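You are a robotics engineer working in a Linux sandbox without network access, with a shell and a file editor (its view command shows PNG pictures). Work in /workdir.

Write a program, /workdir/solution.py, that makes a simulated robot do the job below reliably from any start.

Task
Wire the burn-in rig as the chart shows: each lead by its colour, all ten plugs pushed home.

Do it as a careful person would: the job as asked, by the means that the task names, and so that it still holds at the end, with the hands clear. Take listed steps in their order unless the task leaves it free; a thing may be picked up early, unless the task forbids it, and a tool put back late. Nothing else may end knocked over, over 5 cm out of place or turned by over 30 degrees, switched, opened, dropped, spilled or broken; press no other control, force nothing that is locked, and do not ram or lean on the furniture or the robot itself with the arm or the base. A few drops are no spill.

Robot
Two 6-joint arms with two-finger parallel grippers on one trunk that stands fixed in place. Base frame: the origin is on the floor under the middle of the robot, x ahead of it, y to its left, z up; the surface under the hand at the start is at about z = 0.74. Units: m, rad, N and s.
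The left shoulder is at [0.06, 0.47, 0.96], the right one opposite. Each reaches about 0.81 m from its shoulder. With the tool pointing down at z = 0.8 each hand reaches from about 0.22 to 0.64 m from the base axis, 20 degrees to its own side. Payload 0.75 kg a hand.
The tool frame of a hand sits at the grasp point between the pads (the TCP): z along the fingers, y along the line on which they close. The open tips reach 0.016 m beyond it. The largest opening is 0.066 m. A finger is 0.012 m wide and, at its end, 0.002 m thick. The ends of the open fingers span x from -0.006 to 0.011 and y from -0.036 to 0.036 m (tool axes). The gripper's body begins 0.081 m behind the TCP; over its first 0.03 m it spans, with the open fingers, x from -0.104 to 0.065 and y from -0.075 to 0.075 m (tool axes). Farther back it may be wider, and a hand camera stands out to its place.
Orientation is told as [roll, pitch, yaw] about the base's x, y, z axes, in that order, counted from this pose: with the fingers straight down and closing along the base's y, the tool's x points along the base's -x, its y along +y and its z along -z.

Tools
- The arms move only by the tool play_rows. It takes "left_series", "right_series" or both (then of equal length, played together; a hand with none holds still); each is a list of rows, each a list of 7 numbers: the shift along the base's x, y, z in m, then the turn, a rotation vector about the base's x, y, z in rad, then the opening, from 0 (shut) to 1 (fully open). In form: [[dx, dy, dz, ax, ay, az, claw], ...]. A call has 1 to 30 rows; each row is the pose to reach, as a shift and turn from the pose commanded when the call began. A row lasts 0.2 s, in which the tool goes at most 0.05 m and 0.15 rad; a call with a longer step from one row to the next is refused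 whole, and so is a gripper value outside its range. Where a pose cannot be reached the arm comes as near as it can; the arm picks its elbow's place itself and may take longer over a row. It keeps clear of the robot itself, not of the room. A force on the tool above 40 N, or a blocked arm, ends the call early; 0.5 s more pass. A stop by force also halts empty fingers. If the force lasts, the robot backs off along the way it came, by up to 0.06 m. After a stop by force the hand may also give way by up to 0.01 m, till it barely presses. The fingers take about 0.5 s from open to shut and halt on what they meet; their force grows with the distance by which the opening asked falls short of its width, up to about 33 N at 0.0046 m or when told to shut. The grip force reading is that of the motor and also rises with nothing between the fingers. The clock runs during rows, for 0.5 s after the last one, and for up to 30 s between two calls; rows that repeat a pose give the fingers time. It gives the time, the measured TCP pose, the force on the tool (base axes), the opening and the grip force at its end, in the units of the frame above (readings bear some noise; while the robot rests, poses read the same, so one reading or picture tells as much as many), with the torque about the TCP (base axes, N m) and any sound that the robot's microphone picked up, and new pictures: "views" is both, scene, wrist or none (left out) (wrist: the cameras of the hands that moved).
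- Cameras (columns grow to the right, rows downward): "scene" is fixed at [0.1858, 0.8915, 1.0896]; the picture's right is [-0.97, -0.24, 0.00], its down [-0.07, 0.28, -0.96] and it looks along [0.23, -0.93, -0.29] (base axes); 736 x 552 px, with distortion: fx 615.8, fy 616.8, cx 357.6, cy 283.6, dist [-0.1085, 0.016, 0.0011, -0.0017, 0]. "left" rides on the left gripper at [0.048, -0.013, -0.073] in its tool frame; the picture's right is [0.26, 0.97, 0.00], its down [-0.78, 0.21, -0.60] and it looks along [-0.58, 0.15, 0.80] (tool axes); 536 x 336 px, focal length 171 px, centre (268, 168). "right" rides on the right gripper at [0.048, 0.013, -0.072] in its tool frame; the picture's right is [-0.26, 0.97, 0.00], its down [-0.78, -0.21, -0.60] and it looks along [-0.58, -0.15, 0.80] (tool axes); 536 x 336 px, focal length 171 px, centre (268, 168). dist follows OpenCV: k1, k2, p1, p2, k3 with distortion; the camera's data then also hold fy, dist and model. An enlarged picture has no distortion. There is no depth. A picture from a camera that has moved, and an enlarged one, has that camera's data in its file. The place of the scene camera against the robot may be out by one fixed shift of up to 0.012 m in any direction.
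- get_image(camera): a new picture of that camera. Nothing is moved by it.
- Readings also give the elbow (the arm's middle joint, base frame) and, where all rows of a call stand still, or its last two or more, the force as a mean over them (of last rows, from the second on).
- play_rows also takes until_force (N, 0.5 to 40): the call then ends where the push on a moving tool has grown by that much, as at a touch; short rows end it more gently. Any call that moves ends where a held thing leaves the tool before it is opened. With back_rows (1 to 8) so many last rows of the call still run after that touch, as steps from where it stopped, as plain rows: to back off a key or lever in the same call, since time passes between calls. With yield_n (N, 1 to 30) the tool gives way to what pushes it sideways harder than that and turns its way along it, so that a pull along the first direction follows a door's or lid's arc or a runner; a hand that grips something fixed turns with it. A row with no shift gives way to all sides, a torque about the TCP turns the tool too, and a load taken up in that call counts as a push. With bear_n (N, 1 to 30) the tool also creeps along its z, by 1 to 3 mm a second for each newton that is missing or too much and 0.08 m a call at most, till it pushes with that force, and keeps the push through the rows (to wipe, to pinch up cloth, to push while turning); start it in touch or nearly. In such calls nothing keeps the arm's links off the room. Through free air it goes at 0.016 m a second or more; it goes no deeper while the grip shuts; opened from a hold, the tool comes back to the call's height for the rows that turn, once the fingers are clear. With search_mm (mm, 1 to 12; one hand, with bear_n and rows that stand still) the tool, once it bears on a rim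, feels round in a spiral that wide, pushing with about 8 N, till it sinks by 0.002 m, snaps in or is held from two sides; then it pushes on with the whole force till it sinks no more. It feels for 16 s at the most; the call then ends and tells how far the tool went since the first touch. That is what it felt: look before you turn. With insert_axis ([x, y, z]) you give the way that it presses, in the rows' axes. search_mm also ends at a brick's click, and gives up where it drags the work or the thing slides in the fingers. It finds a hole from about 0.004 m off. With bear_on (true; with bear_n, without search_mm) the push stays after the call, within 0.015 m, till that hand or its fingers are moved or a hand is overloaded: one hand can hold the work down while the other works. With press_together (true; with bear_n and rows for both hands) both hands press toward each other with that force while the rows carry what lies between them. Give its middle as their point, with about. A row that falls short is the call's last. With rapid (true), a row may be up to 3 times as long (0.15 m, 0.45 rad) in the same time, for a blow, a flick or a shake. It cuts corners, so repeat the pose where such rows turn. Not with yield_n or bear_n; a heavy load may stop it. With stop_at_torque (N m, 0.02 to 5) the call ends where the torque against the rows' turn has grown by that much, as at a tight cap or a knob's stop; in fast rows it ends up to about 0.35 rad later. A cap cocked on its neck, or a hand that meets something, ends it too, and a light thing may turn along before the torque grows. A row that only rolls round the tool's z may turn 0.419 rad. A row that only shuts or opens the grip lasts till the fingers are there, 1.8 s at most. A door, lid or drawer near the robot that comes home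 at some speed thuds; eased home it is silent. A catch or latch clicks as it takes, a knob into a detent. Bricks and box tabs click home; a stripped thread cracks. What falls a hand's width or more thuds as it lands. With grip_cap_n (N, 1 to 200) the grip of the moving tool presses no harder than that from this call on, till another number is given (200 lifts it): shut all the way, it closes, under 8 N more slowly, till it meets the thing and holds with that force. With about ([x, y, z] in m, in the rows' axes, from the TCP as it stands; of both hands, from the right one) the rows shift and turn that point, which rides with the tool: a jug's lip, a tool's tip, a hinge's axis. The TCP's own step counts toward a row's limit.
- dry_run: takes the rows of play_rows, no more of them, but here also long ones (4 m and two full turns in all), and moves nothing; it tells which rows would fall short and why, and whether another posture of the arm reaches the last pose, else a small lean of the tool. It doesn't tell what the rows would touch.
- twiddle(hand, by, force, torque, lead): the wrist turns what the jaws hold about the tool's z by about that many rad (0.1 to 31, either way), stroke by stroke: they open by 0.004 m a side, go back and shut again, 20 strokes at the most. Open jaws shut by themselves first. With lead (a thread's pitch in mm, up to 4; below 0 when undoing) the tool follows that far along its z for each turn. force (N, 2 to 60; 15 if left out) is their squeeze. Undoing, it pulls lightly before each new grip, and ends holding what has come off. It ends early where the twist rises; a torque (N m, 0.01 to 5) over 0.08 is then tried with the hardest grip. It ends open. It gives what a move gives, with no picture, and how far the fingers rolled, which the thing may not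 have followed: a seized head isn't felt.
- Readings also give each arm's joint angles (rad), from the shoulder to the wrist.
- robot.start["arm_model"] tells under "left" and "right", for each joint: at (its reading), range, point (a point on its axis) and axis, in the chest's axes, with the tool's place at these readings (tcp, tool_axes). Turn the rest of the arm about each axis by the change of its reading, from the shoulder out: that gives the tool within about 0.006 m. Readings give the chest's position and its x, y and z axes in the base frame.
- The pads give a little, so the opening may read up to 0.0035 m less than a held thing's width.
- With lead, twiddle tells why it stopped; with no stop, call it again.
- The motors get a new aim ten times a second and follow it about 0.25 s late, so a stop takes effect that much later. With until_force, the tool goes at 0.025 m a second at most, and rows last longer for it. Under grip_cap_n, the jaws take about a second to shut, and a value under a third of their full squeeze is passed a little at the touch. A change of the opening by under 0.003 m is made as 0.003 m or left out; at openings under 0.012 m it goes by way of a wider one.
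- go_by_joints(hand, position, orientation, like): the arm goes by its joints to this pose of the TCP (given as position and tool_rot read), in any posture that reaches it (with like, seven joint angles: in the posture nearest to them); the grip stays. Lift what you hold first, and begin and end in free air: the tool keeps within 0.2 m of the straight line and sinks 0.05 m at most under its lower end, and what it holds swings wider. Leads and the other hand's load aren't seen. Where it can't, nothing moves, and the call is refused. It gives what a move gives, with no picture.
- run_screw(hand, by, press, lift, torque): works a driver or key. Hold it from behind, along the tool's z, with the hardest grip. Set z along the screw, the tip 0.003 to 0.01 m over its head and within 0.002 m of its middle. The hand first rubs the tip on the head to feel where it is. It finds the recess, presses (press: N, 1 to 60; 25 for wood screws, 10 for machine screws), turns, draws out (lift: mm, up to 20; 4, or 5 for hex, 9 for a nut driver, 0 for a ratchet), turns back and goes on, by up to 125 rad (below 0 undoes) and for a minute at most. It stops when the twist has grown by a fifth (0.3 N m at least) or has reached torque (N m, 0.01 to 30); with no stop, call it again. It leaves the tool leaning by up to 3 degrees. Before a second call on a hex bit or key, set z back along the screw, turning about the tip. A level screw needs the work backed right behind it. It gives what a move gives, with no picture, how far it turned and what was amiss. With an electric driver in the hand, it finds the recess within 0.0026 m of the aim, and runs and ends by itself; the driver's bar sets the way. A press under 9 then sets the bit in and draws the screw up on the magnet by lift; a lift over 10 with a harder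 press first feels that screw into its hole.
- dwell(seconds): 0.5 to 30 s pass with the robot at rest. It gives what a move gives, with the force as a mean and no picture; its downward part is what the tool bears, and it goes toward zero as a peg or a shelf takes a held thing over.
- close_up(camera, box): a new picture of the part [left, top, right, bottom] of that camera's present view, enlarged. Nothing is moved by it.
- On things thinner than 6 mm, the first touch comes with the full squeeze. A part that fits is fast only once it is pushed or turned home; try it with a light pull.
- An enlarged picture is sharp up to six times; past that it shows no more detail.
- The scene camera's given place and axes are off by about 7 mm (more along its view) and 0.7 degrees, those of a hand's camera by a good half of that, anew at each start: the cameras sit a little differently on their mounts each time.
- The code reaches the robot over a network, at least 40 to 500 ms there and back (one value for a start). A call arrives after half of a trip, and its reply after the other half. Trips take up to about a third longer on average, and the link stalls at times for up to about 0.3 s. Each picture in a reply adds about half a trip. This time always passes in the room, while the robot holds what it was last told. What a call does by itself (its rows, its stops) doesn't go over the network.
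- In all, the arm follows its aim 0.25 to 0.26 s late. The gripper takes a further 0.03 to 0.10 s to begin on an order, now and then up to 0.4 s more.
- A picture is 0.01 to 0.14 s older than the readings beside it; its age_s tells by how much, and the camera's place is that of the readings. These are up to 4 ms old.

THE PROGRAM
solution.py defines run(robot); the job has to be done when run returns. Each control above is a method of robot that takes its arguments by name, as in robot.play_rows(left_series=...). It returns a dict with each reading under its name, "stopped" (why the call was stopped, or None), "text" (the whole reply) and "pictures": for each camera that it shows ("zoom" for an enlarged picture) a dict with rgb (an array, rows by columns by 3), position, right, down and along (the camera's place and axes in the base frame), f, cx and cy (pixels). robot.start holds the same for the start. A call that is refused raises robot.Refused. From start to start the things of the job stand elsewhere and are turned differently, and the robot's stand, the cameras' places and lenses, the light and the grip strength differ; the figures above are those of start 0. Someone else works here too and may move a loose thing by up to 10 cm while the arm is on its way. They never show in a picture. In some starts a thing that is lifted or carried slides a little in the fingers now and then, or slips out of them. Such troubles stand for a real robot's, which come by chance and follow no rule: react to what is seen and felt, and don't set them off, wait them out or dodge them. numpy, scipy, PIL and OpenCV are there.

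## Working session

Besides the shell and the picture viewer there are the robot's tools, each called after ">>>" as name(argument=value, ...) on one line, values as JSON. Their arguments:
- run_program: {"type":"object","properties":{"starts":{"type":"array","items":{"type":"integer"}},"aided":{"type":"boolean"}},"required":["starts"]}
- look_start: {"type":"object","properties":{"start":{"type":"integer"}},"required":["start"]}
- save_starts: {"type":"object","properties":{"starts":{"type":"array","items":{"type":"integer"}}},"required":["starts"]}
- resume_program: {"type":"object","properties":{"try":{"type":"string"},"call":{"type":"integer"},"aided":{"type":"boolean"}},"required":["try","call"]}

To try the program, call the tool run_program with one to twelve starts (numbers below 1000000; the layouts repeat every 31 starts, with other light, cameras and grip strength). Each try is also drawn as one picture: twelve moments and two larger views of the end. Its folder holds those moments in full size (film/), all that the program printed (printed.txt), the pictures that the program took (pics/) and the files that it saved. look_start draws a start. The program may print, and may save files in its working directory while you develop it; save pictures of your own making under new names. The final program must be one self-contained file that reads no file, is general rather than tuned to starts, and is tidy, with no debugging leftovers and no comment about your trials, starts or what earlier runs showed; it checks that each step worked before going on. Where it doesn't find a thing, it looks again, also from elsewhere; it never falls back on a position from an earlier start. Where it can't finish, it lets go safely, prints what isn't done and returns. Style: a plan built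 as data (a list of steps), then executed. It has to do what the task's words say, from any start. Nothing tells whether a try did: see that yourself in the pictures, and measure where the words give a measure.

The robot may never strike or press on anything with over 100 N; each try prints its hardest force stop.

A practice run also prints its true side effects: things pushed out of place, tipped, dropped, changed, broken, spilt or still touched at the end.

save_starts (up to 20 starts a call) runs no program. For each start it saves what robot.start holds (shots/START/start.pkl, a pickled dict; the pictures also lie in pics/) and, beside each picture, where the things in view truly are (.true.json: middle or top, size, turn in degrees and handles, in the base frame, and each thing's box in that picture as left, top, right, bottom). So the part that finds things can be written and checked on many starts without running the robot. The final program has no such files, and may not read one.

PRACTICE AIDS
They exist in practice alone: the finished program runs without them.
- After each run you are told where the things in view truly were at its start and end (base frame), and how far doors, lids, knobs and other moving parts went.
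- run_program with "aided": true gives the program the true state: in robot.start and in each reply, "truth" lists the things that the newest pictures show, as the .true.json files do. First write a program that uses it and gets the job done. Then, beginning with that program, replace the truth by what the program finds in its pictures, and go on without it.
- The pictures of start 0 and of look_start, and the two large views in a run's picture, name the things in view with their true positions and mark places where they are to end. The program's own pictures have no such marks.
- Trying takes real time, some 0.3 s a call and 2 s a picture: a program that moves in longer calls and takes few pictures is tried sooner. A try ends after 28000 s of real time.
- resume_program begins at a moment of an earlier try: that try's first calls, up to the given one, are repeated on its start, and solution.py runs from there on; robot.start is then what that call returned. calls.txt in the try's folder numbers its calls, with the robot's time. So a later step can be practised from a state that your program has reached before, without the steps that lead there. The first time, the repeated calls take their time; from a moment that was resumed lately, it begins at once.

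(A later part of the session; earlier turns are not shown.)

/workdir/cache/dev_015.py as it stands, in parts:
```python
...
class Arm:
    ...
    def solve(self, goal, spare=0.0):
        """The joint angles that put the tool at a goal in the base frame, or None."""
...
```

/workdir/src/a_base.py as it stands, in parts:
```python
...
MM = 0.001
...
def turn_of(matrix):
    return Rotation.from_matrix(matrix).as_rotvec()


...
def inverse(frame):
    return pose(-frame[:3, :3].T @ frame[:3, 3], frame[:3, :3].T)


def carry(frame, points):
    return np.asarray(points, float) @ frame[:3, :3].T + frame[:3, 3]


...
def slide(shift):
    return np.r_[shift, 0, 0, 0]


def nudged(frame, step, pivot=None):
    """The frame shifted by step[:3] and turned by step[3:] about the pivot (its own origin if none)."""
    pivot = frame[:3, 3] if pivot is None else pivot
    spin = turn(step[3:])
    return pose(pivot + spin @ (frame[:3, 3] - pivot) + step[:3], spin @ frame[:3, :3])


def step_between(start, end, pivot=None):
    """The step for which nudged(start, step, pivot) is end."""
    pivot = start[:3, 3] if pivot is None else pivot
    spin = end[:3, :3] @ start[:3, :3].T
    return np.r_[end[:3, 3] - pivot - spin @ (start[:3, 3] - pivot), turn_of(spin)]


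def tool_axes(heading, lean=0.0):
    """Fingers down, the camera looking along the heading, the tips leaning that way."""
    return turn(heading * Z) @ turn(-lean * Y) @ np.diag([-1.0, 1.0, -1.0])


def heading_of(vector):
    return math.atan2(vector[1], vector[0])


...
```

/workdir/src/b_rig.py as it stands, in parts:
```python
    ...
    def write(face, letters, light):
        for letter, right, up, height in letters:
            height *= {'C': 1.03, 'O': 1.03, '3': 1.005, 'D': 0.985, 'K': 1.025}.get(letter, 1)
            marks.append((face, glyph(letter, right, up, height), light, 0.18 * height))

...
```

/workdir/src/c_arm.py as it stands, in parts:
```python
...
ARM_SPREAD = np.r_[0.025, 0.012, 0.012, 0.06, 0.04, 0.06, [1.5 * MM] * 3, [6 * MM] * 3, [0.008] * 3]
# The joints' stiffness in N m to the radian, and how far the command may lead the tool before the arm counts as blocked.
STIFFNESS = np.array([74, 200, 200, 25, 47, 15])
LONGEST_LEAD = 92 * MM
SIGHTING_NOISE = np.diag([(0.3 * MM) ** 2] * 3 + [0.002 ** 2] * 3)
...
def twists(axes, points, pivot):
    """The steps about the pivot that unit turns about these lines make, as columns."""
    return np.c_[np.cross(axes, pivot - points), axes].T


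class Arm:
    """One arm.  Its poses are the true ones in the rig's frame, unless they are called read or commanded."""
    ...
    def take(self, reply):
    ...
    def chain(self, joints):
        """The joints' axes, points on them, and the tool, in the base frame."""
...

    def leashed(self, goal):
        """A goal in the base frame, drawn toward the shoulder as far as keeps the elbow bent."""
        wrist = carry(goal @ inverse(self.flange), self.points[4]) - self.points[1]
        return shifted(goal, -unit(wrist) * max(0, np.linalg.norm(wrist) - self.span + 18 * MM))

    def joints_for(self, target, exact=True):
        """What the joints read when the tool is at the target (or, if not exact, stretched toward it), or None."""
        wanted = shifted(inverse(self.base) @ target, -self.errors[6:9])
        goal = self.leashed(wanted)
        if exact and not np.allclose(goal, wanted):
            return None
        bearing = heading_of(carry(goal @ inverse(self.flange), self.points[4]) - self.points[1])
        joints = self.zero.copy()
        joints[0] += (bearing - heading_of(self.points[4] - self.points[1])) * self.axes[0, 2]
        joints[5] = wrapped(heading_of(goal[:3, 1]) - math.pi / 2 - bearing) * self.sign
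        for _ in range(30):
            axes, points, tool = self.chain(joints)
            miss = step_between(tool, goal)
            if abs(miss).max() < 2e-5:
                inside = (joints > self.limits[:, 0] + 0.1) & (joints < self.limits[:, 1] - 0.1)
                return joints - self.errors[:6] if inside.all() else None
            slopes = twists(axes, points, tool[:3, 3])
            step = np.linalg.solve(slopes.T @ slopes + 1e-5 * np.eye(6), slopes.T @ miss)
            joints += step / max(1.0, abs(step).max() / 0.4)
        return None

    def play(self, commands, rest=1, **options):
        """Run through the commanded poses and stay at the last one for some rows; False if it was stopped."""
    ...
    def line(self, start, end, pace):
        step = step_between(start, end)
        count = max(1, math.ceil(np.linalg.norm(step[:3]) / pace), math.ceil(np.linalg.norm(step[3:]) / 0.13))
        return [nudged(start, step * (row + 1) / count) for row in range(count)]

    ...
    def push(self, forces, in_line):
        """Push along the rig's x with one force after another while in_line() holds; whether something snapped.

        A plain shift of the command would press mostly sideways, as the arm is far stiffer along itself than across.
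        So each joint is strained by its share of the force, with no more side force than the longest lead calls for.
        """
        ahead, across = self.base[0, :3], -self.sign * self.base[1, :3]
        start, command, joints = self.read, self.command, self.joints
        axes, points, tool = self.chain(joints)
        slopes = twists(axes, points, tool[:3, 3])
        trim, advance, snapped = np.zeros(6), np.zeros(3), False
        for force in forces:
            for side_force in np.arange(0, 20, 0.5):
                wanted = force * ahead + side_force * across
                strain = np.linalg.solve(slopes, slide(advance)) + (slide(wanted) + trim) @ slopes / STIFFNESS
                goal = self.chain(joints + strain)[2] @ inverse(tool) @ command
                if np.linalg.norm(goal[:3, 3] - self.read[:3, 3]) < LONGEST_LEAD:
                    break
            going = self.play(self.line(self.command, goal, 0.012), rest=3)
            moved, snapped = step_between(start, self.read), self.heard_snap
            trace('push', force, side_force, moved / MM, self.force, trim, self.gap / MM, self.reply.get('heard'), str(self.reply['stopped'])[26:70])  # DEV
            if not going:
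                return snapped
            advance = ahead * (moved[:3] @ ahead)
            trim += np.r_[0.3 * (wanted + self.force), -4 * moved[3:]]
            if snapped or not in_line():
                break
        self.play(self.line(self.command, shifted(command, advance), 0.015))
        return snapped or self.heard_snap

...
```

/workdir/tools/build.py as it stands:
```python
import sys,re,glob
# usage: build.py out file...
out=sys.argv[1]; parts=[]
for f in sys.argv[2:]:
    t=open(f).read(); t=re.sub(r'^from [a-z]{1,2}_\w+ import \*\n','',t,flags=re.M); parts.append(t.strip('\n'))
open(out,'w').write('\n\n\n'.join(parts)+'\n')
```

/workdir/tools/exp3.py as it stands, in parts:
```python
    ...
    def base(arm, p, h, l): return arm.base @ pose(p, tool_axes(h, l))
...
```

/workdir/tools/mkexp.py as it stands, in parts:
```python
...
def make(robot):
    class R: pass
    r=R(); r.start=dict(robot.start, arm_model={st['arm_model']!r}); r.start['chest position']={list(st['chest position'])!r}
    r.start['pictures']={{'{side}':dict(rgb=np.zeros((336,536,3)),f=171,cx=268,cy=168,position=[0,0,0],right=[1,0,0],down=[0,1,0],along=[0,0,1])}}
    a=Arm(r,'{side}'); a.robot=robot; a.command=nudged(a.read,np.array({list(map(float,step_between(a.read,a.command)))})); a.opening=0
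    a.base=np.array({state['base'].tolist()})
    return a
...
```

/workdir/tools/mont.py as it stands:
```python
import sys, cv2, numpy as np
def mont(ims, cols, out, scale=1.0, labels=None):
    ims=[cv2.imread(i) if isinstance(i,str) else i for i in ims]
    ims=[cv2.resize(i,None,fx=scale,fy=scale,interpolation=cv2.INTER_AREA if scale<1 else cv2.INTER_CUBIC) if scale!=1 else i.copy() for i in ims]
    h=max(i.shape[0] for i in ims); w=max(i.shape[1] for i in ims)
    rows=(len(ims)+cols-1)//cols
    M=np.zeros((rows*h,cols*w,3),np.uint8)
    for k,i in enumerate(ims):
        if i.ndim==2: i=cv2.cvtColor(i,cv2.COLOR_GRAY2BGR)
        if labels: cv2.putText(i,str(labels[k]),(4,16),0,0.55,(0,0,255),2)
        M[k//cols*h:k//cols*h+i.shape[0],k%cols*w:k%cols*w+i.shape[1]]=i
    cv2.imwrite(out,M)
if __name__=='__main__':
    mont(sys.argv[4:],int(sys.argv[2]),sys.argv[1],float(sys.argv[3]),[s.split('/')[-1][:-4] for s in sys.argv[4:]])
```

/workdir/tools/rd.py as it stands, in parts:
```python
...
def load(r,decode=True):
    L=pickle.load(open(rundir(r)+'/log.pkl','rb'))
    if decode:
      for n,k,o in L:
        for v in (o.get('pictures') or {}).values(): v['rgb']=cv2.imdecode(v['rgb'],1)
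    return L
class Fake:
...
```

```bash
cd /workdir/tools && python - <<'E'
from rd import *
L=load('22:12',False)
for i in range(89,110):
    n,k,o=L[i]
    if n=='play_rows': print(i,o['time'],len(k['right_series']),np.round(np.array(k['right_series'][-1][:3])*1000,1),o['right_position'],o.get('right_mean force'))
E
ls; cat exp10.py
```

```text
90 163.1 2 [10.8 -0.4  0.3] [0.4287, -0.0185, 0.7811] None
91 164.4 2 [2.5 1.4 1.3] [0.4305, -0.016, 0.7819] None
92 165.7 2 [ 1.  -0.8  0.6] [0.4312, -0.0156, 0.7829] None
93 166.9 2 [ 3.5 -1.2 -0.3] [0.4347, -0.018, 0.7819] None
94 168.2 2 [2.1 1.  0.6] [0.4369, -0.0151, 0.7843] None
95 169.4 2 [ 1.4 -1.6 -1.7] [0.4385, -0.0157, 0.7843] None
96 170.6 2 [ 0.8 -1.1 -1.7] [0.4383, -0.0191, 0.7801] None
97 171.8 2 [1.9 2.  2.3] [0.4402, -0.0179, 0.781] None
98 173.0 2 [1.  0.9 1.3] [0.4407, -0.0164, 0.7826] None
99 174.2 2 [ 1.4 -0.4 -0.2] [0.4414, -0.0164, 0.7823] None
100 175.5 2 [ 1.7 -0.4  0.2] [0.4416, -0.0162, 0.7822] None
101 176.7 2 [ 2.5 -0.6  0.3] [0.4421, -0.0158, 0.7822] None
102 178.5 5 [15.2 -8.6  4.2] [0.4427, -0.0155, 0.7819] [-11.12, -6.55, 1.41]
103 180.3 5 [ 11.8 -10.7   1.5] [0.4435, -0.0154, 0.782] [-15.66, -6.86, 0.69]
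104 182.1 5 [ 11.  -11.    0.8] [0.4436, -0.0152, 0.7819] [-16.72, -3.89, 0.96]
105 183.9 5 [ 11.7 -10.1   2.6] [0.4448, -0.0153, 0.7818] [-17.9, -1.14, -1.7]
106 185.8 5 [ 9.6 -7.6  1. ] [0.445, -0.0151, 0.7817] [-20.49, -0.21, -0.86]
107 187.1 4 [ 7.  -3.3  2.6] [0.4457, -0.0167, 0.7822] [-23.55, -3.58, -1.37]
ba.py
base0.py
blk.py
build.py
cal1.py
cal2.py
chart.py
chart2.py
chart3.py
chart4.py
col.py
det.py
exp1.py
exp10.py
exp2.py
exp3.py
exp4.py
exp5.py
exp6.py
exp7.py
exp8.py
exp9.py
fing.py
font.py
geo.py
ins.py
ins2.py
ins3.py
kin.py
mkexp.py
mont.py
mr.py
om.py
ortho.py
pic.py
pics.py
plugdim.py
rd.py
rec.py
rigba.py
rigcal.py
sfm.py
stand.py
stand2.py
stat.py
steps.py
stiff.py
stiff2.py
stiff3.py
trace.py
tri.py
wrap.py
import pickle
def run(robot):
    a=Arm(robot,'left'); b=Arm(robot,'right'); out=[]
    b.travel(pose([0.3,-0.45,1.0],tool_axes(0)))
    for y in (0.05,0.17,0.3,0.43,0.55):
      for heading in (0,0.8,1.57,-0.8,-1.57,-2.4,-3.14):
        a.travel(pose([0.36,y,0.9],tool_axes(heading)))
        for lean,roll in ((0,0),(0.45,0),(0.2,0.25),(0.2,-0.25),(0,0.43),(0,-0.43)):
            axes=turn(heading*Z)@turn(roll*X)@tool_axes(0,lean)
            for z in (0.755,0.80):
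                rows=[[*map(float,step_between(a.command,pose([x,y,z],axes))),0.45] for x in np.arange(0.36,0.10,-0.01)]
                try: o=robot.dry_run(left_series=rows); out.append((y,heading,lean,roll,z,a.command,a.read,{k:v for k,v in o.items() if k!='pictures'}))
                except robot.Refused as e: out.append((y,heading,lean,roll,z,a.command,a.read,str(e)))
    pickle.dump(out,open('out.pkl','wb'))
```

```bash
cd /workdir && python - <<'E'
p='src/c_arm.py'; t=open(p).read()
t=t.replace('''# The joints' stiffness in N m to the radian, and how far the command may lead the tool before the arm counts as blocked.''','''# The joints' stiffness in N m to the radian, and how far the first may lag before the arm counts as blocked.''')
t=t.replace("LONGEST_LEAD = 92 * MM","LONGEST_LAG = 0.114")
t=t.replace('''    def leashed(self, goal):
        """A goal in the base frame, drawn toward the shoulder as far as keeps the elbow bent."""
        wrist = carry(goal @ inverse(self.flange), self.points[4]) - self.points[1]
''','''    def wrist(self, tool):
        """The wrist's place from the shoulder, for a pose of the tool in the base frame."""
        return carry(tool @ inverse(self.flange), self.points[4]) - self.points[1]

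    def leashed(self, goal):
        """A goal in the base frame, drawn toward the shoulder as far as keeps the elbow bent."""
        wrist = self.wrist(goal)
''')
t=t.replace("heading_of(carry(goal @ inverse(self.flange), self.points[4]) - self.points[1])","heading_of(self.wrist(goal))")
t=t.replace("if np.linalg.norm(goal[:3, 3] - self.read[:3, 3]) < LONGEST_LEAD:","if abs(heading_of(self.wrist(goal)) - heading_of(self.wrist(self.read))) < LONGEST_LAG:")
t=t.replace("than the longest lead calls for","than spares the first joint")
t=t.replace("np.arange(0, 20, 0.5)","np.arange(0, 25, 0.5)")
open(p,'w').write(t)
E
cat > tools/exp11.py <<'E'
np.set_printoptions(precision=1, suppress=True, linewidth=250)
def run(robot):
    global trace
    trace=print
    a=make(robot)
    print(a.push((4, 8, 12, 16, 19, 22, 24, 26, 28, 30, 32, 34, 36),lambda:True))
    print(a.gap,a.force)
E
cd tools; python mkexp.py 22:12 101 right exp11.py
```

```text
cmd-read [ 8.42 -3.8  -0.52 48.42 -6.71 -0.88]
```

>>> resume_program(try="022_start12", call=101)

```text
start 12: the program ran to its end; ended at 192 s after 9 calls; force stops 1, the hardest at 40 N; side effects: burn blue lead a is still touched; picture: runs/023_start12/film.png
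truly, at the start (base frame, m): red lead middle [0.406, 0.106, 0.743]; red plug middle [0.373, 0.376, 0.746], turned 6.0 degrees; red plug middle [0.444, -0.163, 0.746], turned -172.0 degrees; yellow lead middle [0.417, 0.001, 0.744]; yellow plug middle [0.429, 0.232, 0.746], turned 5.0 degrees; yellow plug middle [0.395, -0.229, 0.746], turned 176.0 degrees; green lead middle [0.245, -0.076, 0.743]; green plug middle [0.25, 0.196, 0.746], turned -1.0 degrees; green plug middle [0.24, -0.347, 0.746], turned 179.0 degrees; blue lead middle [0.431, -0.183, 0.743]; blue plug middle [0.447, 0.088, 0.746], turned -3.0 degrees; blue plug middle [0.418, -0.454, 0.746], turned 177.0 degrees; white lead middle [0.317, 0.062, 0.742]; white plug middle [0.294, 0.418, 0.746], turned 4.0 degrees; white plug middle [0.34, -0.294, 0.746], turned -176.0 degrees
truly, at the end (base frame, m): red lead middle [0.404, 0.106, 0.743]; red plug middle [0.373, 0.376, 0.746], turned 6.0 degrees; red plug middle [0.43, -0.164, 0.748], turned -174.0 degrees; yellow lead middle [0.416, 0.001, 0.744]; yellow plug middle [0.429, 0.232, 0.746], turned 5.0 degrees; yellow plug middle [0.395, -0.229, 0.746], turned 176.0 degrees; green lead middle [0.245, -0.076, 0.743]; green plug middle [0.25, 0.196, 0.746], turned -1.0 degrees; green plug middle [0.24, -0.347, 0.746], turned 179.0 degrees; blue lead middle [0.417, -0.217, 0.746]; blue plug middle [0.44, -0.008, 0.77], turned -91.0 degrees; blue plug middle [0.418, -0.484, 0.746], turned -180.0 degrees; white lead middle [0.317, 0.062, 0.742]; white plug middle [0.294, 0.418, 0.746], turned 4.0 degrees; white plug middle [0.34, -0.294, 0.746], turned -176.0 degrees; wiring chart middle [0.813, 0.021, 0.873], turned -89.0 degrees
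push 4 0.0 [ 0.8 -0.1 -0.2 -1.7 -3.   7.1] [-11.2  -6.8   1.3] [0. 0. 0. 0. 0. 0.] 18.9 None 
push 8 0.0 [ 1.7  0.3 -0.5 -7.9 -7.1  9. ] [-15.6  -6.7   0.6] [-2.2 -2.   0.4  0.   0.  -0. ] 18.9 None 
push 12 0.0 [  2.5   0.2  -0.5 -12.4  -8.2  11.7] [-17.  -5.   1.] [-4.4 -4.   0.6  0.   0.  -0.1] 18.9 None 
push 16 1.0 [  3.    0.4  -0.7 -14.1 -10.3  11.8] [-18.9  -2.9  -0.2] [-5.9 -5.5  0.9  0.1  0.1 -0.1] 18.9 None 
push 19 4.0 [  3.4   0.6  -0.9 -15.9 -10.3   8.9] [-23.3  -8.7  -0.2] [-6.8 -6.   0.8  0.1  0.1 -0.2] 18.9 None 
push 22 7.5 [  4.1   1.1  -0.9 -12.3 -12.2   6.7] [-24.4 -10.5   0.5] [-8.1 -7.3  0.8  0.2  0.2 -0.2] 18.9 None 
push 24 10.0 [  4.2   1.3  -1.  -10.5 -12.2   5.6] [-28.6 -14.2   1.4] [-8.9 -8.1  0.9  0.3  0.2 -0.2] 18.9 None 
push 26 12.0 [  4.2   1.5  -1.1  -6.1 -13.1  -2.2] [-27.2 -11.2   2.4] [-10.3  -9.3   1.3   0.3   0.3  -0.2] 18.9 None 
push 28 13.5 [  4.2  -0.5  -0.4  -9.7 -14.1  -5. ] [-32.1 -18.9   1.2] [-10.7  -9.    2.    0.3   0.3  -0.2] 18.9 None nd): the force on the tool passed its limit 
False
0.0189 [-32.1 -18.9   1.2]
```

```bash
cd /workdir && cat > tools/exp12.py <<'E'
np.set_printoptions(precision=1, suppress=True, linewidth=250)
def run(robot):
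    self=make(robot)
    ahead, across = self.base[0, :3], -self.sign * self.base[1, :3]
    start, command, joints = self.read, self.command, self.joints
    axes, points, tool = self.chain(joints)
    slopes = twists(axes, points, tool[:3, 3])
    def goal(f,s):
        advance = ahead * (step_between(start,self.read)[:3] @ ahead)
        strain = np.linalg.solve(slopes, slide(advance)) + slide(f*ahead+s*across) @ slopes / STIFFNESS
        return self.chain(joints + strain)[2] @ inverse(tool) @ command
    def lag(g): return abs(heading_of(self.wrist(g)) - heading_of(self.wrist(self.read)))
    def rep(*a): print(*a,step_between(start,self.read)/MM,self.force,self.reply.get('heard'),str(self.reply['stopped'])[:70],self.reply['time'])
    for f in (4,8,12,14):
        g=goal(f,0); self.play(self.line(self.command,g,0.012),rest=2); rep(f,'%.3f'%lag(g))
    for f,hold in ((18,1),(20,1),(22,1),(24,1),(26,1),(28,1),(30,1),(32,1)):
        g=goal(f,0); low=goal(14,0); l=lag(g)
        ok=self.play(self.line(self.command,g,0.045)+[g]*hold+self.line(g,low,0.045),rest=2); rep(f,hold,'%.3f'%l)
        if not ok or self.heard_snap: break
E
cd tools; python mkexp.py 22:12 101 right exp12.py
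```

```text
cmd-read [ 8.42 -3.8  -0.52 48.42 -6.71 -0.88]
```

>>> resume_program(try="022_start12", call=101)

```text
start 12: the program ran to its end; ended at 186 s after 6 calls; force stops 0; side effects: burn blue lead a is still touched; picture: runs/024_start12/film.png
truly, at the start (base frame, m): red lead middle [0.406, 0.106, 0.743]; red plug middle [0.373, 0.376, 0.746], turned 6.0 degrees; red plug middle [0.444, -0.163, 0.746], turned -172.0 degrees; yellow lead middle [0.417, 0.001, 0.744]; yellow plug middle [0.429, 0.232, 0.746], turned 5.0 degrees; yellow plug middle [0.395, -0.229, 0.746], turned 176.0 degrees; green lead middle [0.245, -0.076, 0.743]; green plug middle [0.25, 0.196, 0.746], turned -1.0 degrees; green plug middle [0.24, -0.347, 0.746], turned 179.0 degrees; blue lead middle [0.431, -0.183, 0.743]; blue plug middle [0.447, 0.088, 0.746], turned -3.0 degrees; blue plug middle [0.418, -0.454, 0.746], turned 177.0 degrees; white lead middle [0.317, 0.062, 0.742]; white plug middle [0.294, 0.418, 0.746], turned 4.0 degrees; white plug middle [0.34, -0.294, 0.746], turned -176.0 degrees
truly, at the end (base frame, m): red lead middle [0.404, 0.106, 0.743]; red plug middle [0.373, 0.376, 0.746], turned 6.0 degrees; red plug middle [0.43, -0.164, 0.748], turned -175.0 degrees; yellow lead middle [0.416, 0.001, 0.744]; yellow plug middle [0.429, 0.232, 0.746], turned 5.0 degrees; yellow plug middle [0.395, -0.229, 0.746], turned 176.0 degrees; green lead middle [0.245, -0.076, 0.743]; green plug middle [0.25, 0.196, 0.746], turned -1.0 degrees; green plug middle [0.24, -0.347, 0.746], turned 179.0 degrees; blue lead middle [0.417, -0.218, 0.746]; blue plug middle [0.441, -0.008, 0.77], turned -89.0 degrees; blue plug middle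 [0.418, -0.485, 0.746], turned -180.0 degrees; white lead middle [0.317, 0.062, 0.742]; white plug middle [0.294, 0.418, 0.746], turned 4.0 degrees; white plug middle [0.34, -0.294, 0.746], turned -176.0 degrees; wiring chart middle [0.813, 0.021, 0.873], turned -89.0 degrees
4 0.047 [ 0.8 -0.1 -0.2 -1.7 -3.   7.1] [-11.2  -7.    1.2] None None 178.3
8 0.073 [ 1.6  0.4 -0.6 -9.7 -5.2 13.1] [-18.6  -9.3   1.9] None None 179.9
12 0.099 [  3.4   0.6  -0.9 -14.  -12.3  17.8] [-24.3 -12.7   2.1] None None 181.5
14 0.114 [  3.8   0.9  -1.  -16.6 -14.4  24.4] [-27.5 -13.1   2.3] None None 182.9
18 1 0.139 [  4.3   0.8  -1.1 -17.4 -16.5  23. ] [-26.1  -9.7   1.8] None None 184.7
20 1 0.152 [  5.3  -1.   -0.3 -21.7 -21.6  22.6] [-6.2 -9.9  1.7] None stopped in row 4 (right hand): the arm was blocked; the commanded pose 186.1
```

```bash
cd /workdir/tools && cat > pushes.py <<'E'
from rd import *
from c_arm import *
r,lo,hi=sys.argv[1],int(sys.argv[2]),int(sys.argv[3])
L=load(r,False); st=dict(L[0][2]); st['pictures']={k:dict(v,rgb=cv2.imdecode(v['rgb'],1)) for k,v in st['pictures'].items()}
A={s:Arm(Fake(st),s) for s in ('left','right')}
np.set_printoptions(precision=1)
for i,(n,k,o) in enumerate(L[1:hi+1],1):
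    if n!='play_rows': continue
    side='left' if 'left_series' in k else 'right'; a=A[side]; a.take(o)
    cmd=nudged(a.command,np.array(k[side+'_series'][-1][:6])); lead=step_between(a.read,cmd)
    ax,pt,tool=a.chain(a.joints); J=twists(ax,pt,tool[:3,3])
    if i>=lo: print(i,a.read[:3,3]*1000,(turn_of(a.read[:3,:3]@tool_axes(0).T)*1000).round(),'lead',(lead*1000).round(),'dj',(np.linalg.solve(J,lead)*1000).round(),'F',a.force,'M',np.array(o[side+'_moment'])*100,o.get('heard') or '')
    a.command=a.read if o['stopped'] or any('out of reach' in key for key in o) else cmd
E
python pushes.py 22:12 78 108; python pushes.py 22:12 685 714; grep -E "PROBE|held" ../runs/022_start12/trace.txt | cut -c1-150 | head -12
```

```text
78 [372.   20.5 773.3] [ 328. -171. 1912.] lead [  1.   7.  10.  22. -47.  -9.] dj [ 15. -30.  22. -22. -46.  20.] F [-2.9 -5.3 -0.7] M [ 3. -3.  4.] 
79 [374.4  22.4 763.3] [ 323. -184. 1902.] lead [ -1.   5.   2.  15. -38.  -1.] dj [ 14. -17.  27. -17. -50.   8.] F [-2.4 -3.6  1.4] M [-8.  8. -2.] 
80 [375.1  23.7 757.6] [ 323. -194. 1903.] lead [ -3.   2.  -1.   4. -27.   3.] dj [ 14. -12.  28. -16. -39.   6.] F [ 1.2  2.1 -0.3] M [-3.  5.  1.] 
81 [375.2  23.9 757.6] [ 324. -197. 1902.] lead [-0. -0.  0. -3.  1.  1.] dj [ 0.  1. -3. -2.  4.  1.] F [ 1.6  2.  -0.1] M [-3.  1.  3.] 
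82 [410.  -16.3 818.3] [ -95. -478.    1.] lead [-5. -1. -8. 36.  7.  6.] dj [ -1. -22.  65.   6. -70.  27.] F [0.6 0.8 1.2] M [-5.  6.  5.] 
83 [409.9 -16.  800.3] [ -94. -479.    5.] lead [-5. -1. -7. 36.  7.  2.] dj [ -1. -21.  61.   6. -65.  28.] F [0.9 1.7 1.5] M [-7.  5.  0.] 
86 [412.7 -16.7 783.3] [ -89. -472.    1.] lead [ 1. -1. -4. 51.  3. -4.] dj [-12. -22.  57.   5. -76.  29.] F [-3.1 -4.7  1.5] M [-12.   4.   1.] 
87 [419.4 -16.3 782.4] [ -66. -476.  -13.] lead [ 1. -2. -4. 42.  4. -2.] dj [-10. -21.  53.   4. -66.  23.] F [-1.8 -2.   1.3] M [-6.  2. -2.] 
90 [428.7 -18.5 781.1] [ -79. -466.  -21.] lead [ 2. -0. -2. 44.  1.  8.] dj [-12. -21.  49.   7. -70.  10.] F [-5.  -8.1  2.4] M [ 2. -6. -3.] 
91 [430.5 -16.  781.9] [ -76. -464.   -8.] lead [ 3. -1. -2. 45. -0.  4.] dj [-13. -24.  53.   6. -71.  13.] F [-4.7 -7.8  0.9] M [7. 4. 0.] 
92 [431.2 -15.6 782.9] [ -76. -466.  -10.] lead [ 3. -3. -2. 46.  2.  4.] dj [-16. -27.  60.   7. -76.  13.] F [-5.4 -7.8  1.7] M [ 6.  0. -3.] 
93 [434.7 -18.  781.9] [ -78. -466.  -10.] lead [ 3. -1. -1. 49.  3.  4.] dj [-15. -26.  54.  12. -73.  10.] F [-4.  -7.4  1.8] M [-1.  4. -8.] 
94 [436.9 -15.1 784.3] [ -70. -463.   -8.] lead [ 3. -3. -3. 43.  2.  0.] dj [-16. -25.  59.   7. -73.  15.] F [-1.8 -2.8  1. ] M [-3.  5. -7.] 
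95 [438.5 -15.7 784.3] [ -70. -464.  -10.] lead [ 3. -4. -5. 38.  3. -1.] dj [-15. -22.  60.   5. -71.  17.] F [-3.2 -5.3  2. ] M [ 3. -2. -4.] 
96 [438.3 -19.1 780.1] [ -85. -461.   -9.] lead [ 4. -2. -2. 48.  1. -1.] dj [-16. -24.  54.   9. -73.  16.] F [-3.7 -7.8  1.3] M [7. 3. 0.] 
97 [440.2 -17.9 781. ] [ -76. -459.  -11.] lead [ 4. -1. -1. 47. -3. -0.] dj [-14. -24.  51.   5. -71.  17.] F [-4.1 -5.3  1.4] M [-2. -1. -7.] 
98 [440.7 -16.4 782.6] [ -74. -459.  -11.] lead [ 4. -2. -1. 46. -7. -1.] dj [-14. -25.  54.   1. -73.  20.] F [-6.1 -8.2  0.9] M [ 5. -2.  2.] 
99 [441.4 -16.4 782.3] [ -76. -464.  -11.] lead [ 5. -2. -1. 46. -5.  0.] dj [-16. -25.  54.   3. -73.  17.] F [-6.5 -8.4  1.8] M [3. 4. 6.] 
100 [441.6 -16.2 782.2] [ -77. -464.  -12.] lead [ 6. -3. -1. 47. -4.  1.] dj [-20. -25.  53.   5. -75.  12.] F [-6.8 -8.8  3.2] M [5. 2. 1.] 
101 [442.1 -15.8 782.2] [ -76. -460.   -9.] lead [ 8. -4. -1. 48. -7. -1.] dj [-23. -26.  54.   3. -77.  13.] F [-8.2 -9.2  2.6] M [-2. -5. -7.] 
102 [442.7 -15.5 781.9] [ -77. -464.   -2.] lead [ 23. -13.   4.  48. -25. -19.] dj [-48. -31.  53. -16. -80.  15.] F [-11.1  -6.5   1.4] M [-1. 20. -4.] 
103 [443.5 -15.4 782. ] [ -82. -469.    2.] lead [ 34. -24.   5.  43. -31. -41.] dj [-71. -38.  64. -26. -82.  20.] F [-15.7  -6.9   0.7] M [20. 17.  0.] 
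104 [443.6 -15.2 781.9] [ -84. -469.    6.] lead [ 45. -35.   6.  35. -39. -66.] dj [-93. -42.  74. -39. -80.  28.] F [-16.7  -3.9   1. ] M [11. 17. -2.] 
105 [444.8 -15.3 781.8] [ -87. -472.    5.] lead [ 55. -45.   9.  32. -49. -84.] dj [-114.  -54.   91.  -53.  -87.   35.] F [-17.9  -1.1  -1.7] M [25. 26.  8.] 
106 [445.  -15.1 781.7] [ -85. -472.    9.] lead [  65.  -53.   10.   30.  -58. -104.] dj [-132.  -56.   94.  -64.  -88.   43.] F [-20.5  -0.2  -0.9] M [10. 33.  6.] 
107 [445.7 -16.7 782.2] [ -88. -479.    3.] lead [  71.  -54.   12.   39.  -63. -105.] dj [-143.  -57.   90.  -65.  -97.   37.] F [-23.6  -3.6  -1.4] M [ 6. -6. -5.] 
685 [399.5 -11.6 796.2] [ -17. -253.  -21.] lead [ -0.   5.  -7.  11. -29.  10.] dj [  7.  -7.  45. -41. -37.  40.] F [ 0.8 -1.6  1.6] M [ 2.  5. -3.] 
688 [410.7  -4.  773.5] [  -5. -267.   -6.] lead [  2.   2.  -2.  -0. -34.  12.] dj [  6.  -8.  31. -41. -33.  43.] F [-2.9  5.4  2.2] M [ 4.  7. -6.] 
689 [413.6  -5.6 773.9] [ -12. -270.   -4.] lead [  3.   1.  -1.  -3. -39.  15.] dj [  6. -10.  31. -45. -35.  49.] F [-1.8  2.  -0.1] M [ 9.  9. -3.] 
690 [415.6  -5.4 774.4] [ -13. -281.    8.] lead [  2.   1.   0.  -4. -33.   7.] dj [  6. -11.  29. -37. -32.  36.] F [-1.9  3.1  0.8] M [6. 8. 1.] 
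691 [414.   -5.4 774.3] [ -12. -272.   10.] lead [  3.  -0.   1.  -6. -38.  -1.] dj [  5. -12.  28. -39. -36.  29.] F [-6.4  7.9  1. ] M [-2. -8.  2.] 
694 [426.5  -5.1 778.1] [ -22. -276.    4.] lead [  1.  -1.  -2.   2. -30.  -1.] dj [  7.  -1.  14. -34. -23.  24.] F [-6.1  8.5  1.5] M [-3. -5.  2.] 
695 [426.7  -6.6 776.2] [ -14. -265.   -4.] lead [  2.  -0.  -2.  -1. -34.   3.] dj [  7.  -6.  24. -38. -33.  31.] F [-5.9  8.9  1. ] M [ 0. -9.  4.] 
696 [428.7  -7.  774.9] [ -12. -266.   -6.] lead [  3.   1.  -1.  -4. -36.   8.] dj [  5.  -9.  29. -38. -37.  34.] F [-6.6  8.9  1.5] M [-5.  0. -1.] 
697 [431.9  -6.2 775.3] [ -16. -267.    1.] lead [  3.   0.  -1.  -3. -37.   7.] dj [  5.  -8.  27. -39. -36.  34.] F [-6.6  8.5  1.9] M [3. 0. 1.] 
698 [433.8  -7.4 775.7] [ -18. -269.    2.] lead [  3.   2.  -1.  -0. -36.   5.] dj [  4. -11.  33. -39. -36.  30.] F [-7.  10.1 -0.1] M [-7. -5.  3.] 
699 [435.   -6.7 775.7] [ -18. -269.    4.] lead [  3.   2.  -1.   3. -35.   2.] dj [  3. -11.  32. -39. -34.  26.] F [-6.1  8.2  0.6] M [-4. -2.  3.] 
700 [435.6  -6.1 775.6] [  -9. -264.    2.] lead [  4.   2.  -1.  -4. -39.  -1.] dj [  3. -18.  47. -40. -51.  27.] F [-7.2  9.9 -0.1] M [-3. -4.  6.] 
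701 [436.9  -7.6 775.5] [ -16. -273.   -4.] lead [  4.   3.  -1.  -3. -34.   4.] dj [  0. -20.  50. -36. -47.  27.] F [-4.2  2.9  3.9] M [ -5. -16.   6.] 
702 [436.9  -7.6 775.6] [ -16. -273.   -4.] lead [  5.   5.  -1.  -3. -29.   8.] dj [ -3. -19.  48. -31. -44.  25.] F [ 0.1 -3.1  3.1] M [ 6. -5. 10.] 
703 [437.   -7.6 775.6] [ -19. -269.   -3.] lead [  6.   6.  -1.   1. -29.  11.] dj [ -6. -16.  42. -32. -38.  23.] F [-0.6 -2.   4.7] M [  5. -12.   6.] 
704 [437.   -7.5 775.8] [ -20. -265.   -7.] lead [  9.   7.  -2.   3. -32.  18.] dj [-10. -10.  32. -37. -32.  28.] F [-6.9  5.2  3.5] M [ -5. -14.   0.] 
705 [438.3  -6.6 775.9] [ -13. -269.  -11.] lead [ 25.  16.   2.  -1. -54.  37.] dj [-35. -18.  39. -55. -47.  30.] F [-12.1   8.1   0.8] M [-14.   1.  -3.] 
706 [439.2  -6.1 775.8] [ -11. -270.  -13.] lead [ 38.  28.   2.  12. -62.  59.] dj [-59. -21.  45. -70. -44.  33.] F [-12.4   2.3   2. ] M [-6. 15.  5.] 
707 [439.4  -6.  775.8] [  -7. -271.  -19.] lead [ 52.  38.   6.  11. -80.  82.] dj [-82. -31.  56. -86. -55.  40.] F [-17.3   3.9   0. ] M [-2. 24.  1.] 
708 [440.1  -6.1 775.9] [  -5. -274.  -23.] lead [ 63.  49.   7.  16. -91. 106.] dj [-105.  -41.   74. -101.  -63.   48.] F [-18.6   0.4  -1.1] M [-16.  25.  -4.] 
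709 [441.3  -6.  775.5] [  -3. -281.  -21.] lead [ 71.  54.   9.  11. -95. 118.] dj [-120.  -49.   83. -102.  -71.   47.] F [-21.   -0.4  -0.1] M [-10.  32.  -4.] 
710 [445.4  -6.3 775.5] [ -11. -291.  -17.] lead [ 71.  50.  14.  -3. -98. 116.] dj [-118.  -50.   71.  -97.  -71.   47.] F [-23.7   6.3  -1.1] M [ 3. 26. -6.] snap
711 [445.5  -6.5 776. ] [ -16. -260.   -2.] lead [  9.   6.  -2.   1. -37.  13.] dj [ -8. -14.  40. -39. -43.  25.] F [-4.7  2.7  2.4] M [ 6. -4. 11.] 
712 [445.5  -6.2 776.1] [ -16. -258.   -2.] lead [  9.   6.  -2.   1. -39.  13.] dj [ -7. -13.  40. -41. -44.  27.] F [-1.2  1.8  0. ] M [-4. -2.  1.] 
713 [445.6  -2.4 791.7] [  -6. -248.    3.] lead [  5.   2.  12.  -8. -49.   6.] dj [  3. -46.  58. -43. -42.  29.] F [  6.3 -11.   -2.3] M [-9.  2.  3.] 
714 [ 306.6  440.5 1014.8] [-31.  11. -21.] lead [ -4.   7. -11.  18. -29.  -2.] dj [ -9. -29.  60. -21. -58. -10.] F [ 3.8 -0.6  1.9] M [ 1. -4.  5.] 
 157 #85 held 0.99 [ 0.2 0.4 -0.7 11.3 4.2 11.8]
 161 #89 held 0.99 [-0.1 0. 0.1 3.2 -9. 0.7]
 187 #109 held 1.00 [-0. -0.1 0.1 -3.2 -2.6 -4.9]
 187 #109 PROBE out 0.66 flex [ 0.3 -0.2 0. 0.8 4.4 3. ] plug [ -3.3 -0.1 -0.2 -17.6 -14.1 9. ]
 190 #112 held 0.99 [-0.1 -0.1 0.2 -2.8 -3.5 -5.4]
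 195 #117 held 0.95 [ 0.2 -0. -0.1 -5.1 -8.8 -0.3]
 222 #138 held 0.99 [-0.1 0. 0. 3. 9. -3. ]
 222 #138 PROBE out 0.63 flex [-0.2 -0.1 -0.2 1.2 2.2 -0.4] plug [ -3.5 -0.1 -0.1 -14.5 -4.7 15.3]
 225 #141 held 0.99 [-0.2 0. 0. 4.2 8.3 -2.9]
 229 #146 held 1.00 [ 0.2 -0. -0.1 -1.1 -0. -1.3]
 255 #166 held 0.99 [-0.2 -0. 0.1 -1.6 1.3 -1.8]
 255 #166 PROBE out 0.64 flex [-0.1 -0.3 -0.2 0.5 1.4 0.7] plug [ -3.7 -0.1 -0.2 -14.6 -17.6 10. ]
```

```bash
cd /workdir/tools && cat > pstat.py <<'E'
import sys,glob,re,numpy as np
def arrs(l): return [np.array(x.split(),float) for x in re.findall(r'\[([^\]]*)\]',l)]
for d in sorted(glob.glob('/workdir/runs/%03d_*'%int(sys.argv[1])),key=lambda d:int(d.split('start')[1])):
    near=[];push=[];out=[];seen={}
    for l in open(d+'/trace.txt'):
        w=l.split()[2:]
        if w[0]=='TRY': sock=w[2][0]+w[3]
        elif w[0]=='GRIP': arm='L' if 'left' in l else 'R'; lean=l.split('(')[1].split()[3]
        elif w[0]=='near': near.append(arrs(l)[1])
        elif w[0]=='push': a=arrs(l); push.append((float(w[1]),a[0],a[1]))
        elif w[0]=='snap' or w[:2]==['no','snap']:
            fr=np.median(near[1:6],0); s=1 if arm=='L' else -1; ok=w[0]=='snap'
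            p=push[-2 if ok and len(push)>1 else -1]; e=arrs(l)[0]
            seen[sock,ok]=seen.get((sock,ok),0)+1
            if seen[sock,ok]<3: out.append('%s%s%s %s F%d (%.0f %.0f %.0f) net(%.0f %.0f) x%.1f'%(sock,arm,lean[1:],'OK' if ok else '--',p[0],-p[2][0],s*p[2][1],p[2][2],-(p[2]-fr)[0],s*(p[2]-fr)[1],e[0]))
            near=[];push=[]
    if out: print(d.split('start')[1]); print('\n'.join('   '+' | '.join('%-48s'%o for o in out[i:i+3]) for i in range(0,len(out),3)))
E
python pstat.py 22
```

```text
3
   S3R.35 OK F8 (11 1 1) net(8 -2) x0.8             | PDCL.35 OK F12 (14 0 -1) net(10 -1) x1.5         | SDCR.45 OK F22 (23 1 -0) net(19 -3) x0.3        
   DAL.45 OK F19 (22 0 0) net(19 -2) x0.8           | S2L.45 OK F12 (18 8 0) net(14 1) x0.3           
6
   DBL.35 OK F12 (18 3 1) net(13 -1) x-0.6          | S1L.45 -- F22 (25 3 0) net(20 -4) x-3.3          | S1L.45 OK F19 (25 4 1) net(20 -1) x-0.2         
   S2L.45 -- F26 (30 12 1) net(23 3) x-3.6          | S2L.45 -- F24 (32 14 3) net(26 5) x-3.2          | S2L.45 OK F22 (21 1 0) net(16 -7) x0.3          
   DDR.35 OK F12 (17 1 2) net(12 0) x0.8            | SDCR.45 OK F24 (26 2 0) net(22 -2) x0.7          | PDCL.45 OK F16 (16 1 2) net(12 -0) x1.0         
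   DAL.35 OK F12 (16 2 0) net(11 -0) x-0.7          | S3R.45 -- F22 (28 4 -0) net(23 -2) x-3.5         | S3R.45 -- F24 (27 3 1) net(25 0) x-3.5          
11
   DBL.35 OK F26 (29 2 0) net(25 -2) x1.6           | SDCR.45 OK F12 (14 2 -0) net(10 -2) x-0.5        | DDR.35 OK F22 (20 -0 -3) net(17 -1) x1.2        
   S2R.45 OK F22 (23 3 0) net(23 2) x0.5            | DAL.45 OK F12 (18 3 4) net(14 0) x0.8            | S3R.45 OK F12 (17 4 -0) net(13 -1) x0.6         
   PDCL.35 OK F16 (19 1 0) net(14 -1) x1.5          | DCR.45 OK F19 (18 1 -2) net(14 -2) x0.6          | S4R.55 OK F16 (19 2 -1) net(14 -2) x0.5         
12
   S2R.35 -- F22 (24 4 -1) net(20 -2) x-3.5         | S2R.35 -- F22 (24 3 -0) net(19 -4) x-3.2         | S2L.27 OK F19 (21 -0 -0) net(14 -9) x0.4        
13
   SDCR.45 OK F12 (16 4 2) net(13 -0) x0.9          | S2R.45 OK F12 (14 -1 0) net(11 -8) x-0.1         | DBL.35 OK F16 (19 2 0) net(17 1) x0.9           
   DDR.35 OK F12 (19 2 3) net(15 0) x1.3            | PDCL.35 OK F12 (14 1 -2) net(11 -0) x-1.6        | S1R.45 OK F22 (24 8 -2) net(26 13) x1.0         
   DAL.45 OK F12 (12 -0 -1) net(8 -2) x-0.0         | S3R.45 OK F16 (21 6 1) net(17 0) x0.9            | S4R.45 -- F24 (26 -1 1) net(24 -4) x-3.0        
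   S4R.45 OK F22 (25 2 1) net(22 -2) x1.0           | DCR.35 OK F19 (22 1 1) net(19 -1) x1.3          
16
   S2R.35 OK F19 (19 -3 1) net(14 -11) x1.1         | DBL.35 OK F16 (21 3 1) net(17 -1) x0.9           | S1R.62 -- F19 (18 -3 -1) net(13 -12) x-3.0      
   S1R.62 -- F19 (21 3 -0) net(17 -6) x-4.2         | S1R.55 OK F19 (23 7 -0) net(18 -3) x1.4          | DDR.45 OK F16 (17 0 -1) net(15 -0) x1.9         
   SDCR.45 OK F12 (14 2 -1) net(10 -2) x1.2         | PDCL.45 OK F24 (22 0 -1) net(18 -1) x1.3         | DAL.45 OK F22 (20 -0 -2) net(16 -3) x0.8        
   S3R.45 OK F16 (18 1 -1) net(14 -4) x0.6          | DCR.45 OK F19 (19 0 -1) net(15 -3) x1.6         
17
   S1R.45 OK F12 (15 1 1) net(10 -5) x0.4           | SDCR.35 OK F16 (15 0 -1) net(12 -3) x0.7         | S2R.35 -- F24 (28 4 3) net(23 -0) x-2.5         
   S2R.35 OK F16 (19 2 1) net(16 -3) x0.5           | DDR.27 OK F12 (16 2 1) net(12 1) x1.3            | DBL.45 OK F12 (16 3 1) net(13 -0) x0.4          
   PDCL.35 OK F22 (25 1 2) net(22 0) x0.3           | DAL.45 OK F26 (28 2 2) net(24 -2) x-0.6          | S3R.45 OK F16 (18 2 1) net(15 -2) x0.9          
18
   S1L.45 OK F12 (17 3 1) net(13 -0) x0.9           | S2L.45 OK F12 (16 3 1) net(12 -0) x0.3           | DBL.45 OK F16 (17 1 -1) net(13 -1) x0.8         
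   DDR.35 OK F19 (22 2 0) net(17 -2) x0.8           | SDCL.45 -- F22 (20 -3 -2) net(17 -8) x-3.8       | SDCL.45 -- F24 (25 2 -0) net(21 -4) x-2.5       
   SDCL.45 OK F22 (27 7 0) net(22 0) x-0.4          | PDCL.27 OK F12 (16 -0 1) net(12 0) x0.4          | S3L.62 OK F19 (22 3 2) net(19 -1) x0.3          
   DAL.35 OK F19 (20 0 -1) net(16 -0) x1.0          | S4L.45 -- F24 (24 0 2) net(21 -2) x-3.4          | S4L.45 OK F12 (15 3 -0) net(10 -2) x1.2         
19
   S2L.62 OK F8 (14 6 3) net(12 2) x-1.7            | SDCR.27 -- F22 (26 3 4) net(22 -3) x-5.9         | SDCR.27 -- F22 (20 1 1) net(16 -3) x7.8         
   SDCL.45 OK F16 (15 -3 -2) net(15 -3) x1.3        | DBL.35 OK F12 (16 2 1) net(12 0) x1.1            | S1L.55 OK F16 (15 -1 -2) net(12 -4) x0.4        
   PDCL.27 OK F12 (14 0 -0) net(10 1) x-0.1         | DDR.45 OK F16 (15 -0 -1) net(12 -2) x1.0         | S3R.62 -- F19 (22 3 -0) net(19 -3) x-7.5        
   S3R.62 -- F19 (17 -4 -1) net(13 -12) x-3.4       | S3L.45 OK F19 (21 -0 -1) net(17 -5) x0.4         | DAL.27 OK F22 (29 3 5) net(25 1) x0.5           
   S4L.45 OK F19 (18 -2 -0) net(14 -8) x0.7        
```

```bash
cd /workdir && cat > tools/exp12.py <<'E'
np.set_printoptions(precision=1, suppress=True, linewidth=250)
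def run(robot):
    self=make(robot)
    ahead, across = self.base[0, :3], -self.sign * self.base[1, :3]
    start, command, joints = self.read, self.command, self.joints
    axes, points, tool = self.chain(joints)
    slopes = twists(axes, points, tool[:3, 3])
    def goal(f,s,w=np.zeros(6),r=np.zeros(6)):
        advance = ahead * (step_between(start,self.read)[:3] @ ahead)
        strain = np.linalg.solve(slopes, slide(advance)+r) + (slide(f*ahead+s*across)+w) @ slopes / STIFFNESS
        return self.chain(joints + strain)[2] @ inverse(tool) @ command
    def lag(g): return abs(heading_of(self.wrist(g)) - heading_of(self.wrist(self.read)))
    def rep(*a): print(*a,step_between(start,self.read)/MM,self.force,self.reply.get('heard'),str(self.reply['stopped'])[:70],self.reply['time'])
    for f in (4,8,11):
        g=goal(f,-3); self.play(self.line(self.command,g,0.012),rest=2); rep(f,'%.3f'%lag(g))
    E=np.eye(6)
    for name,w,r in [(n+str(s),s*w,s*r) for n,w,r in (('roll',0*E[0],0.05*E[3]),('pitch',0*E[0],0.05*E[4]),('yaw',0*E[0],0.05*E[5]),('up',5*E[2],0*E[0])) for s in (1,-1)]:
        g=goal(11,-3,w,r); l=lag(g)
        ok=self.play(self.line(self.command,g,0.012),rest=2); rep(name,'%.3f'%l)
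        if not ok or self.heard_snap: break
E
cd tools; python mkexp.py 22:12 101 right exp12.py
```

```text
cmd-read [ 8.42 -3.8  -0.52 48.42 -6.71 -0.88]
```

>>> resume_program(try="022_start12", call=101)

```text
start 12: the program ran to its end; ended at 186 s after 6 calls; force stops 0; side effects: burn blue lead a is still touched; picture: runs/025_start12/film.png
truly, at the start (base frame, m): red lead middle [0.406, 0.106, 0.743]; red plug middle [0.373, 0.376, 0.746], turned 6.0 degrees; red plug middle [0.444, -0.163, 0.746], turned -172.0 degrees; yellow lead middle [0.417, 0.001, 0.744]; yellow plug middle [0.429, 0.232, 0.746], turned 5.0 degrees; yellow plug middle [0.395, -0.229, 0.746], turned 176.0 degrees; green lead middle [0.245, -0.076, 0.743]; green plug middle [0.25, 0.196, 0.746], turned -1.0 degrees; green plug middle [0.24, -0.347, 0.746], turned 179.0 degrees; blue lead middle [0.431, -0.183, 0.743]; blue plug middle [0.447, 0.088, 0.746], turned -3.0 degrees; blue plug middle [0.418, -0.454, 0.746], turned 177.0 degrees; white lead middle [0.317, 0.062, 0.742]; white plug middle [0.294, 0.418, 0.746], turned 4.0 degrees; white plug middle [0.34, -0.294, 0.746], turned -176.0 degrees
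truly, at the end (base frame, m): red lead middle [0.404, 0.106, 0.743]; red plug middle [0.373, 0.376, 0.746], turned 6.0 degrees; red plug middle [0.43, -0.164, 0.748], turned -175.0 degrees; yellow lead middle [0.416, 0.001, 0.744]; yellow plug middle [0.429, 0.232, 0.746], turned 5.0 degrees; yellow plug middle [0.395, -0.229, 0.746], turned 176.0 degrees; green lead middle [0.245, -0.076, 0.743]; green plug middle [0.25, 0.196, 0.746], turned -1.0 degrees; green plug middle [0.24, -0.347, 0.746], turned 179.0 degrees; blue lead middle [0.418, -0.218, 0.746]; blue plug middle [0.443, -0.008, 0.77], turned -90.0 degrees; blue plug middle [0.417, -0.486, 0.746], turned -180.0 degrees; white lead middle [0.317, 0.062, 0.742]; white plug middle [0.294, 0.418, 0.746], turned 4.0 degrees; white plug middle [0.34, -0.294, 0.746], turned -176.0 degrees; wiring chart middle [0.813, 0.021, 0.873], turned -89.0 degrees
4 0.064 [  1.3  -0.8  -0.1 -13.3  -5.2   9.3] [-11.2  -4.2   0.3] None None 178.5
8 0.091 [  1.7   0.1  -0.5 -14.2  -7.3  12.8] [-18.   -4.9   0.8] None None 180.1
11 0.109 [  3.    0.3  -0.8 -16.7 -12.4  19.4] [-21.   -5.9   1. ] None None 181.7
roll1 0.120 [  4.3   0.1  -2.   13.7 -21.8  20.8] [-15.7   4.    4.7] None None 183.1
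roll-1 0.099 [  4.4   1.   -0.2 -60.3 -13.9  13.4] [-23.9  -8.6   1.1] None None 184.5
pitch1 0.134 [  8.5   0.7  -0.9 -29.3  20.3  16.1] [-14.6   4.5   3.7] snap None 185.9
```

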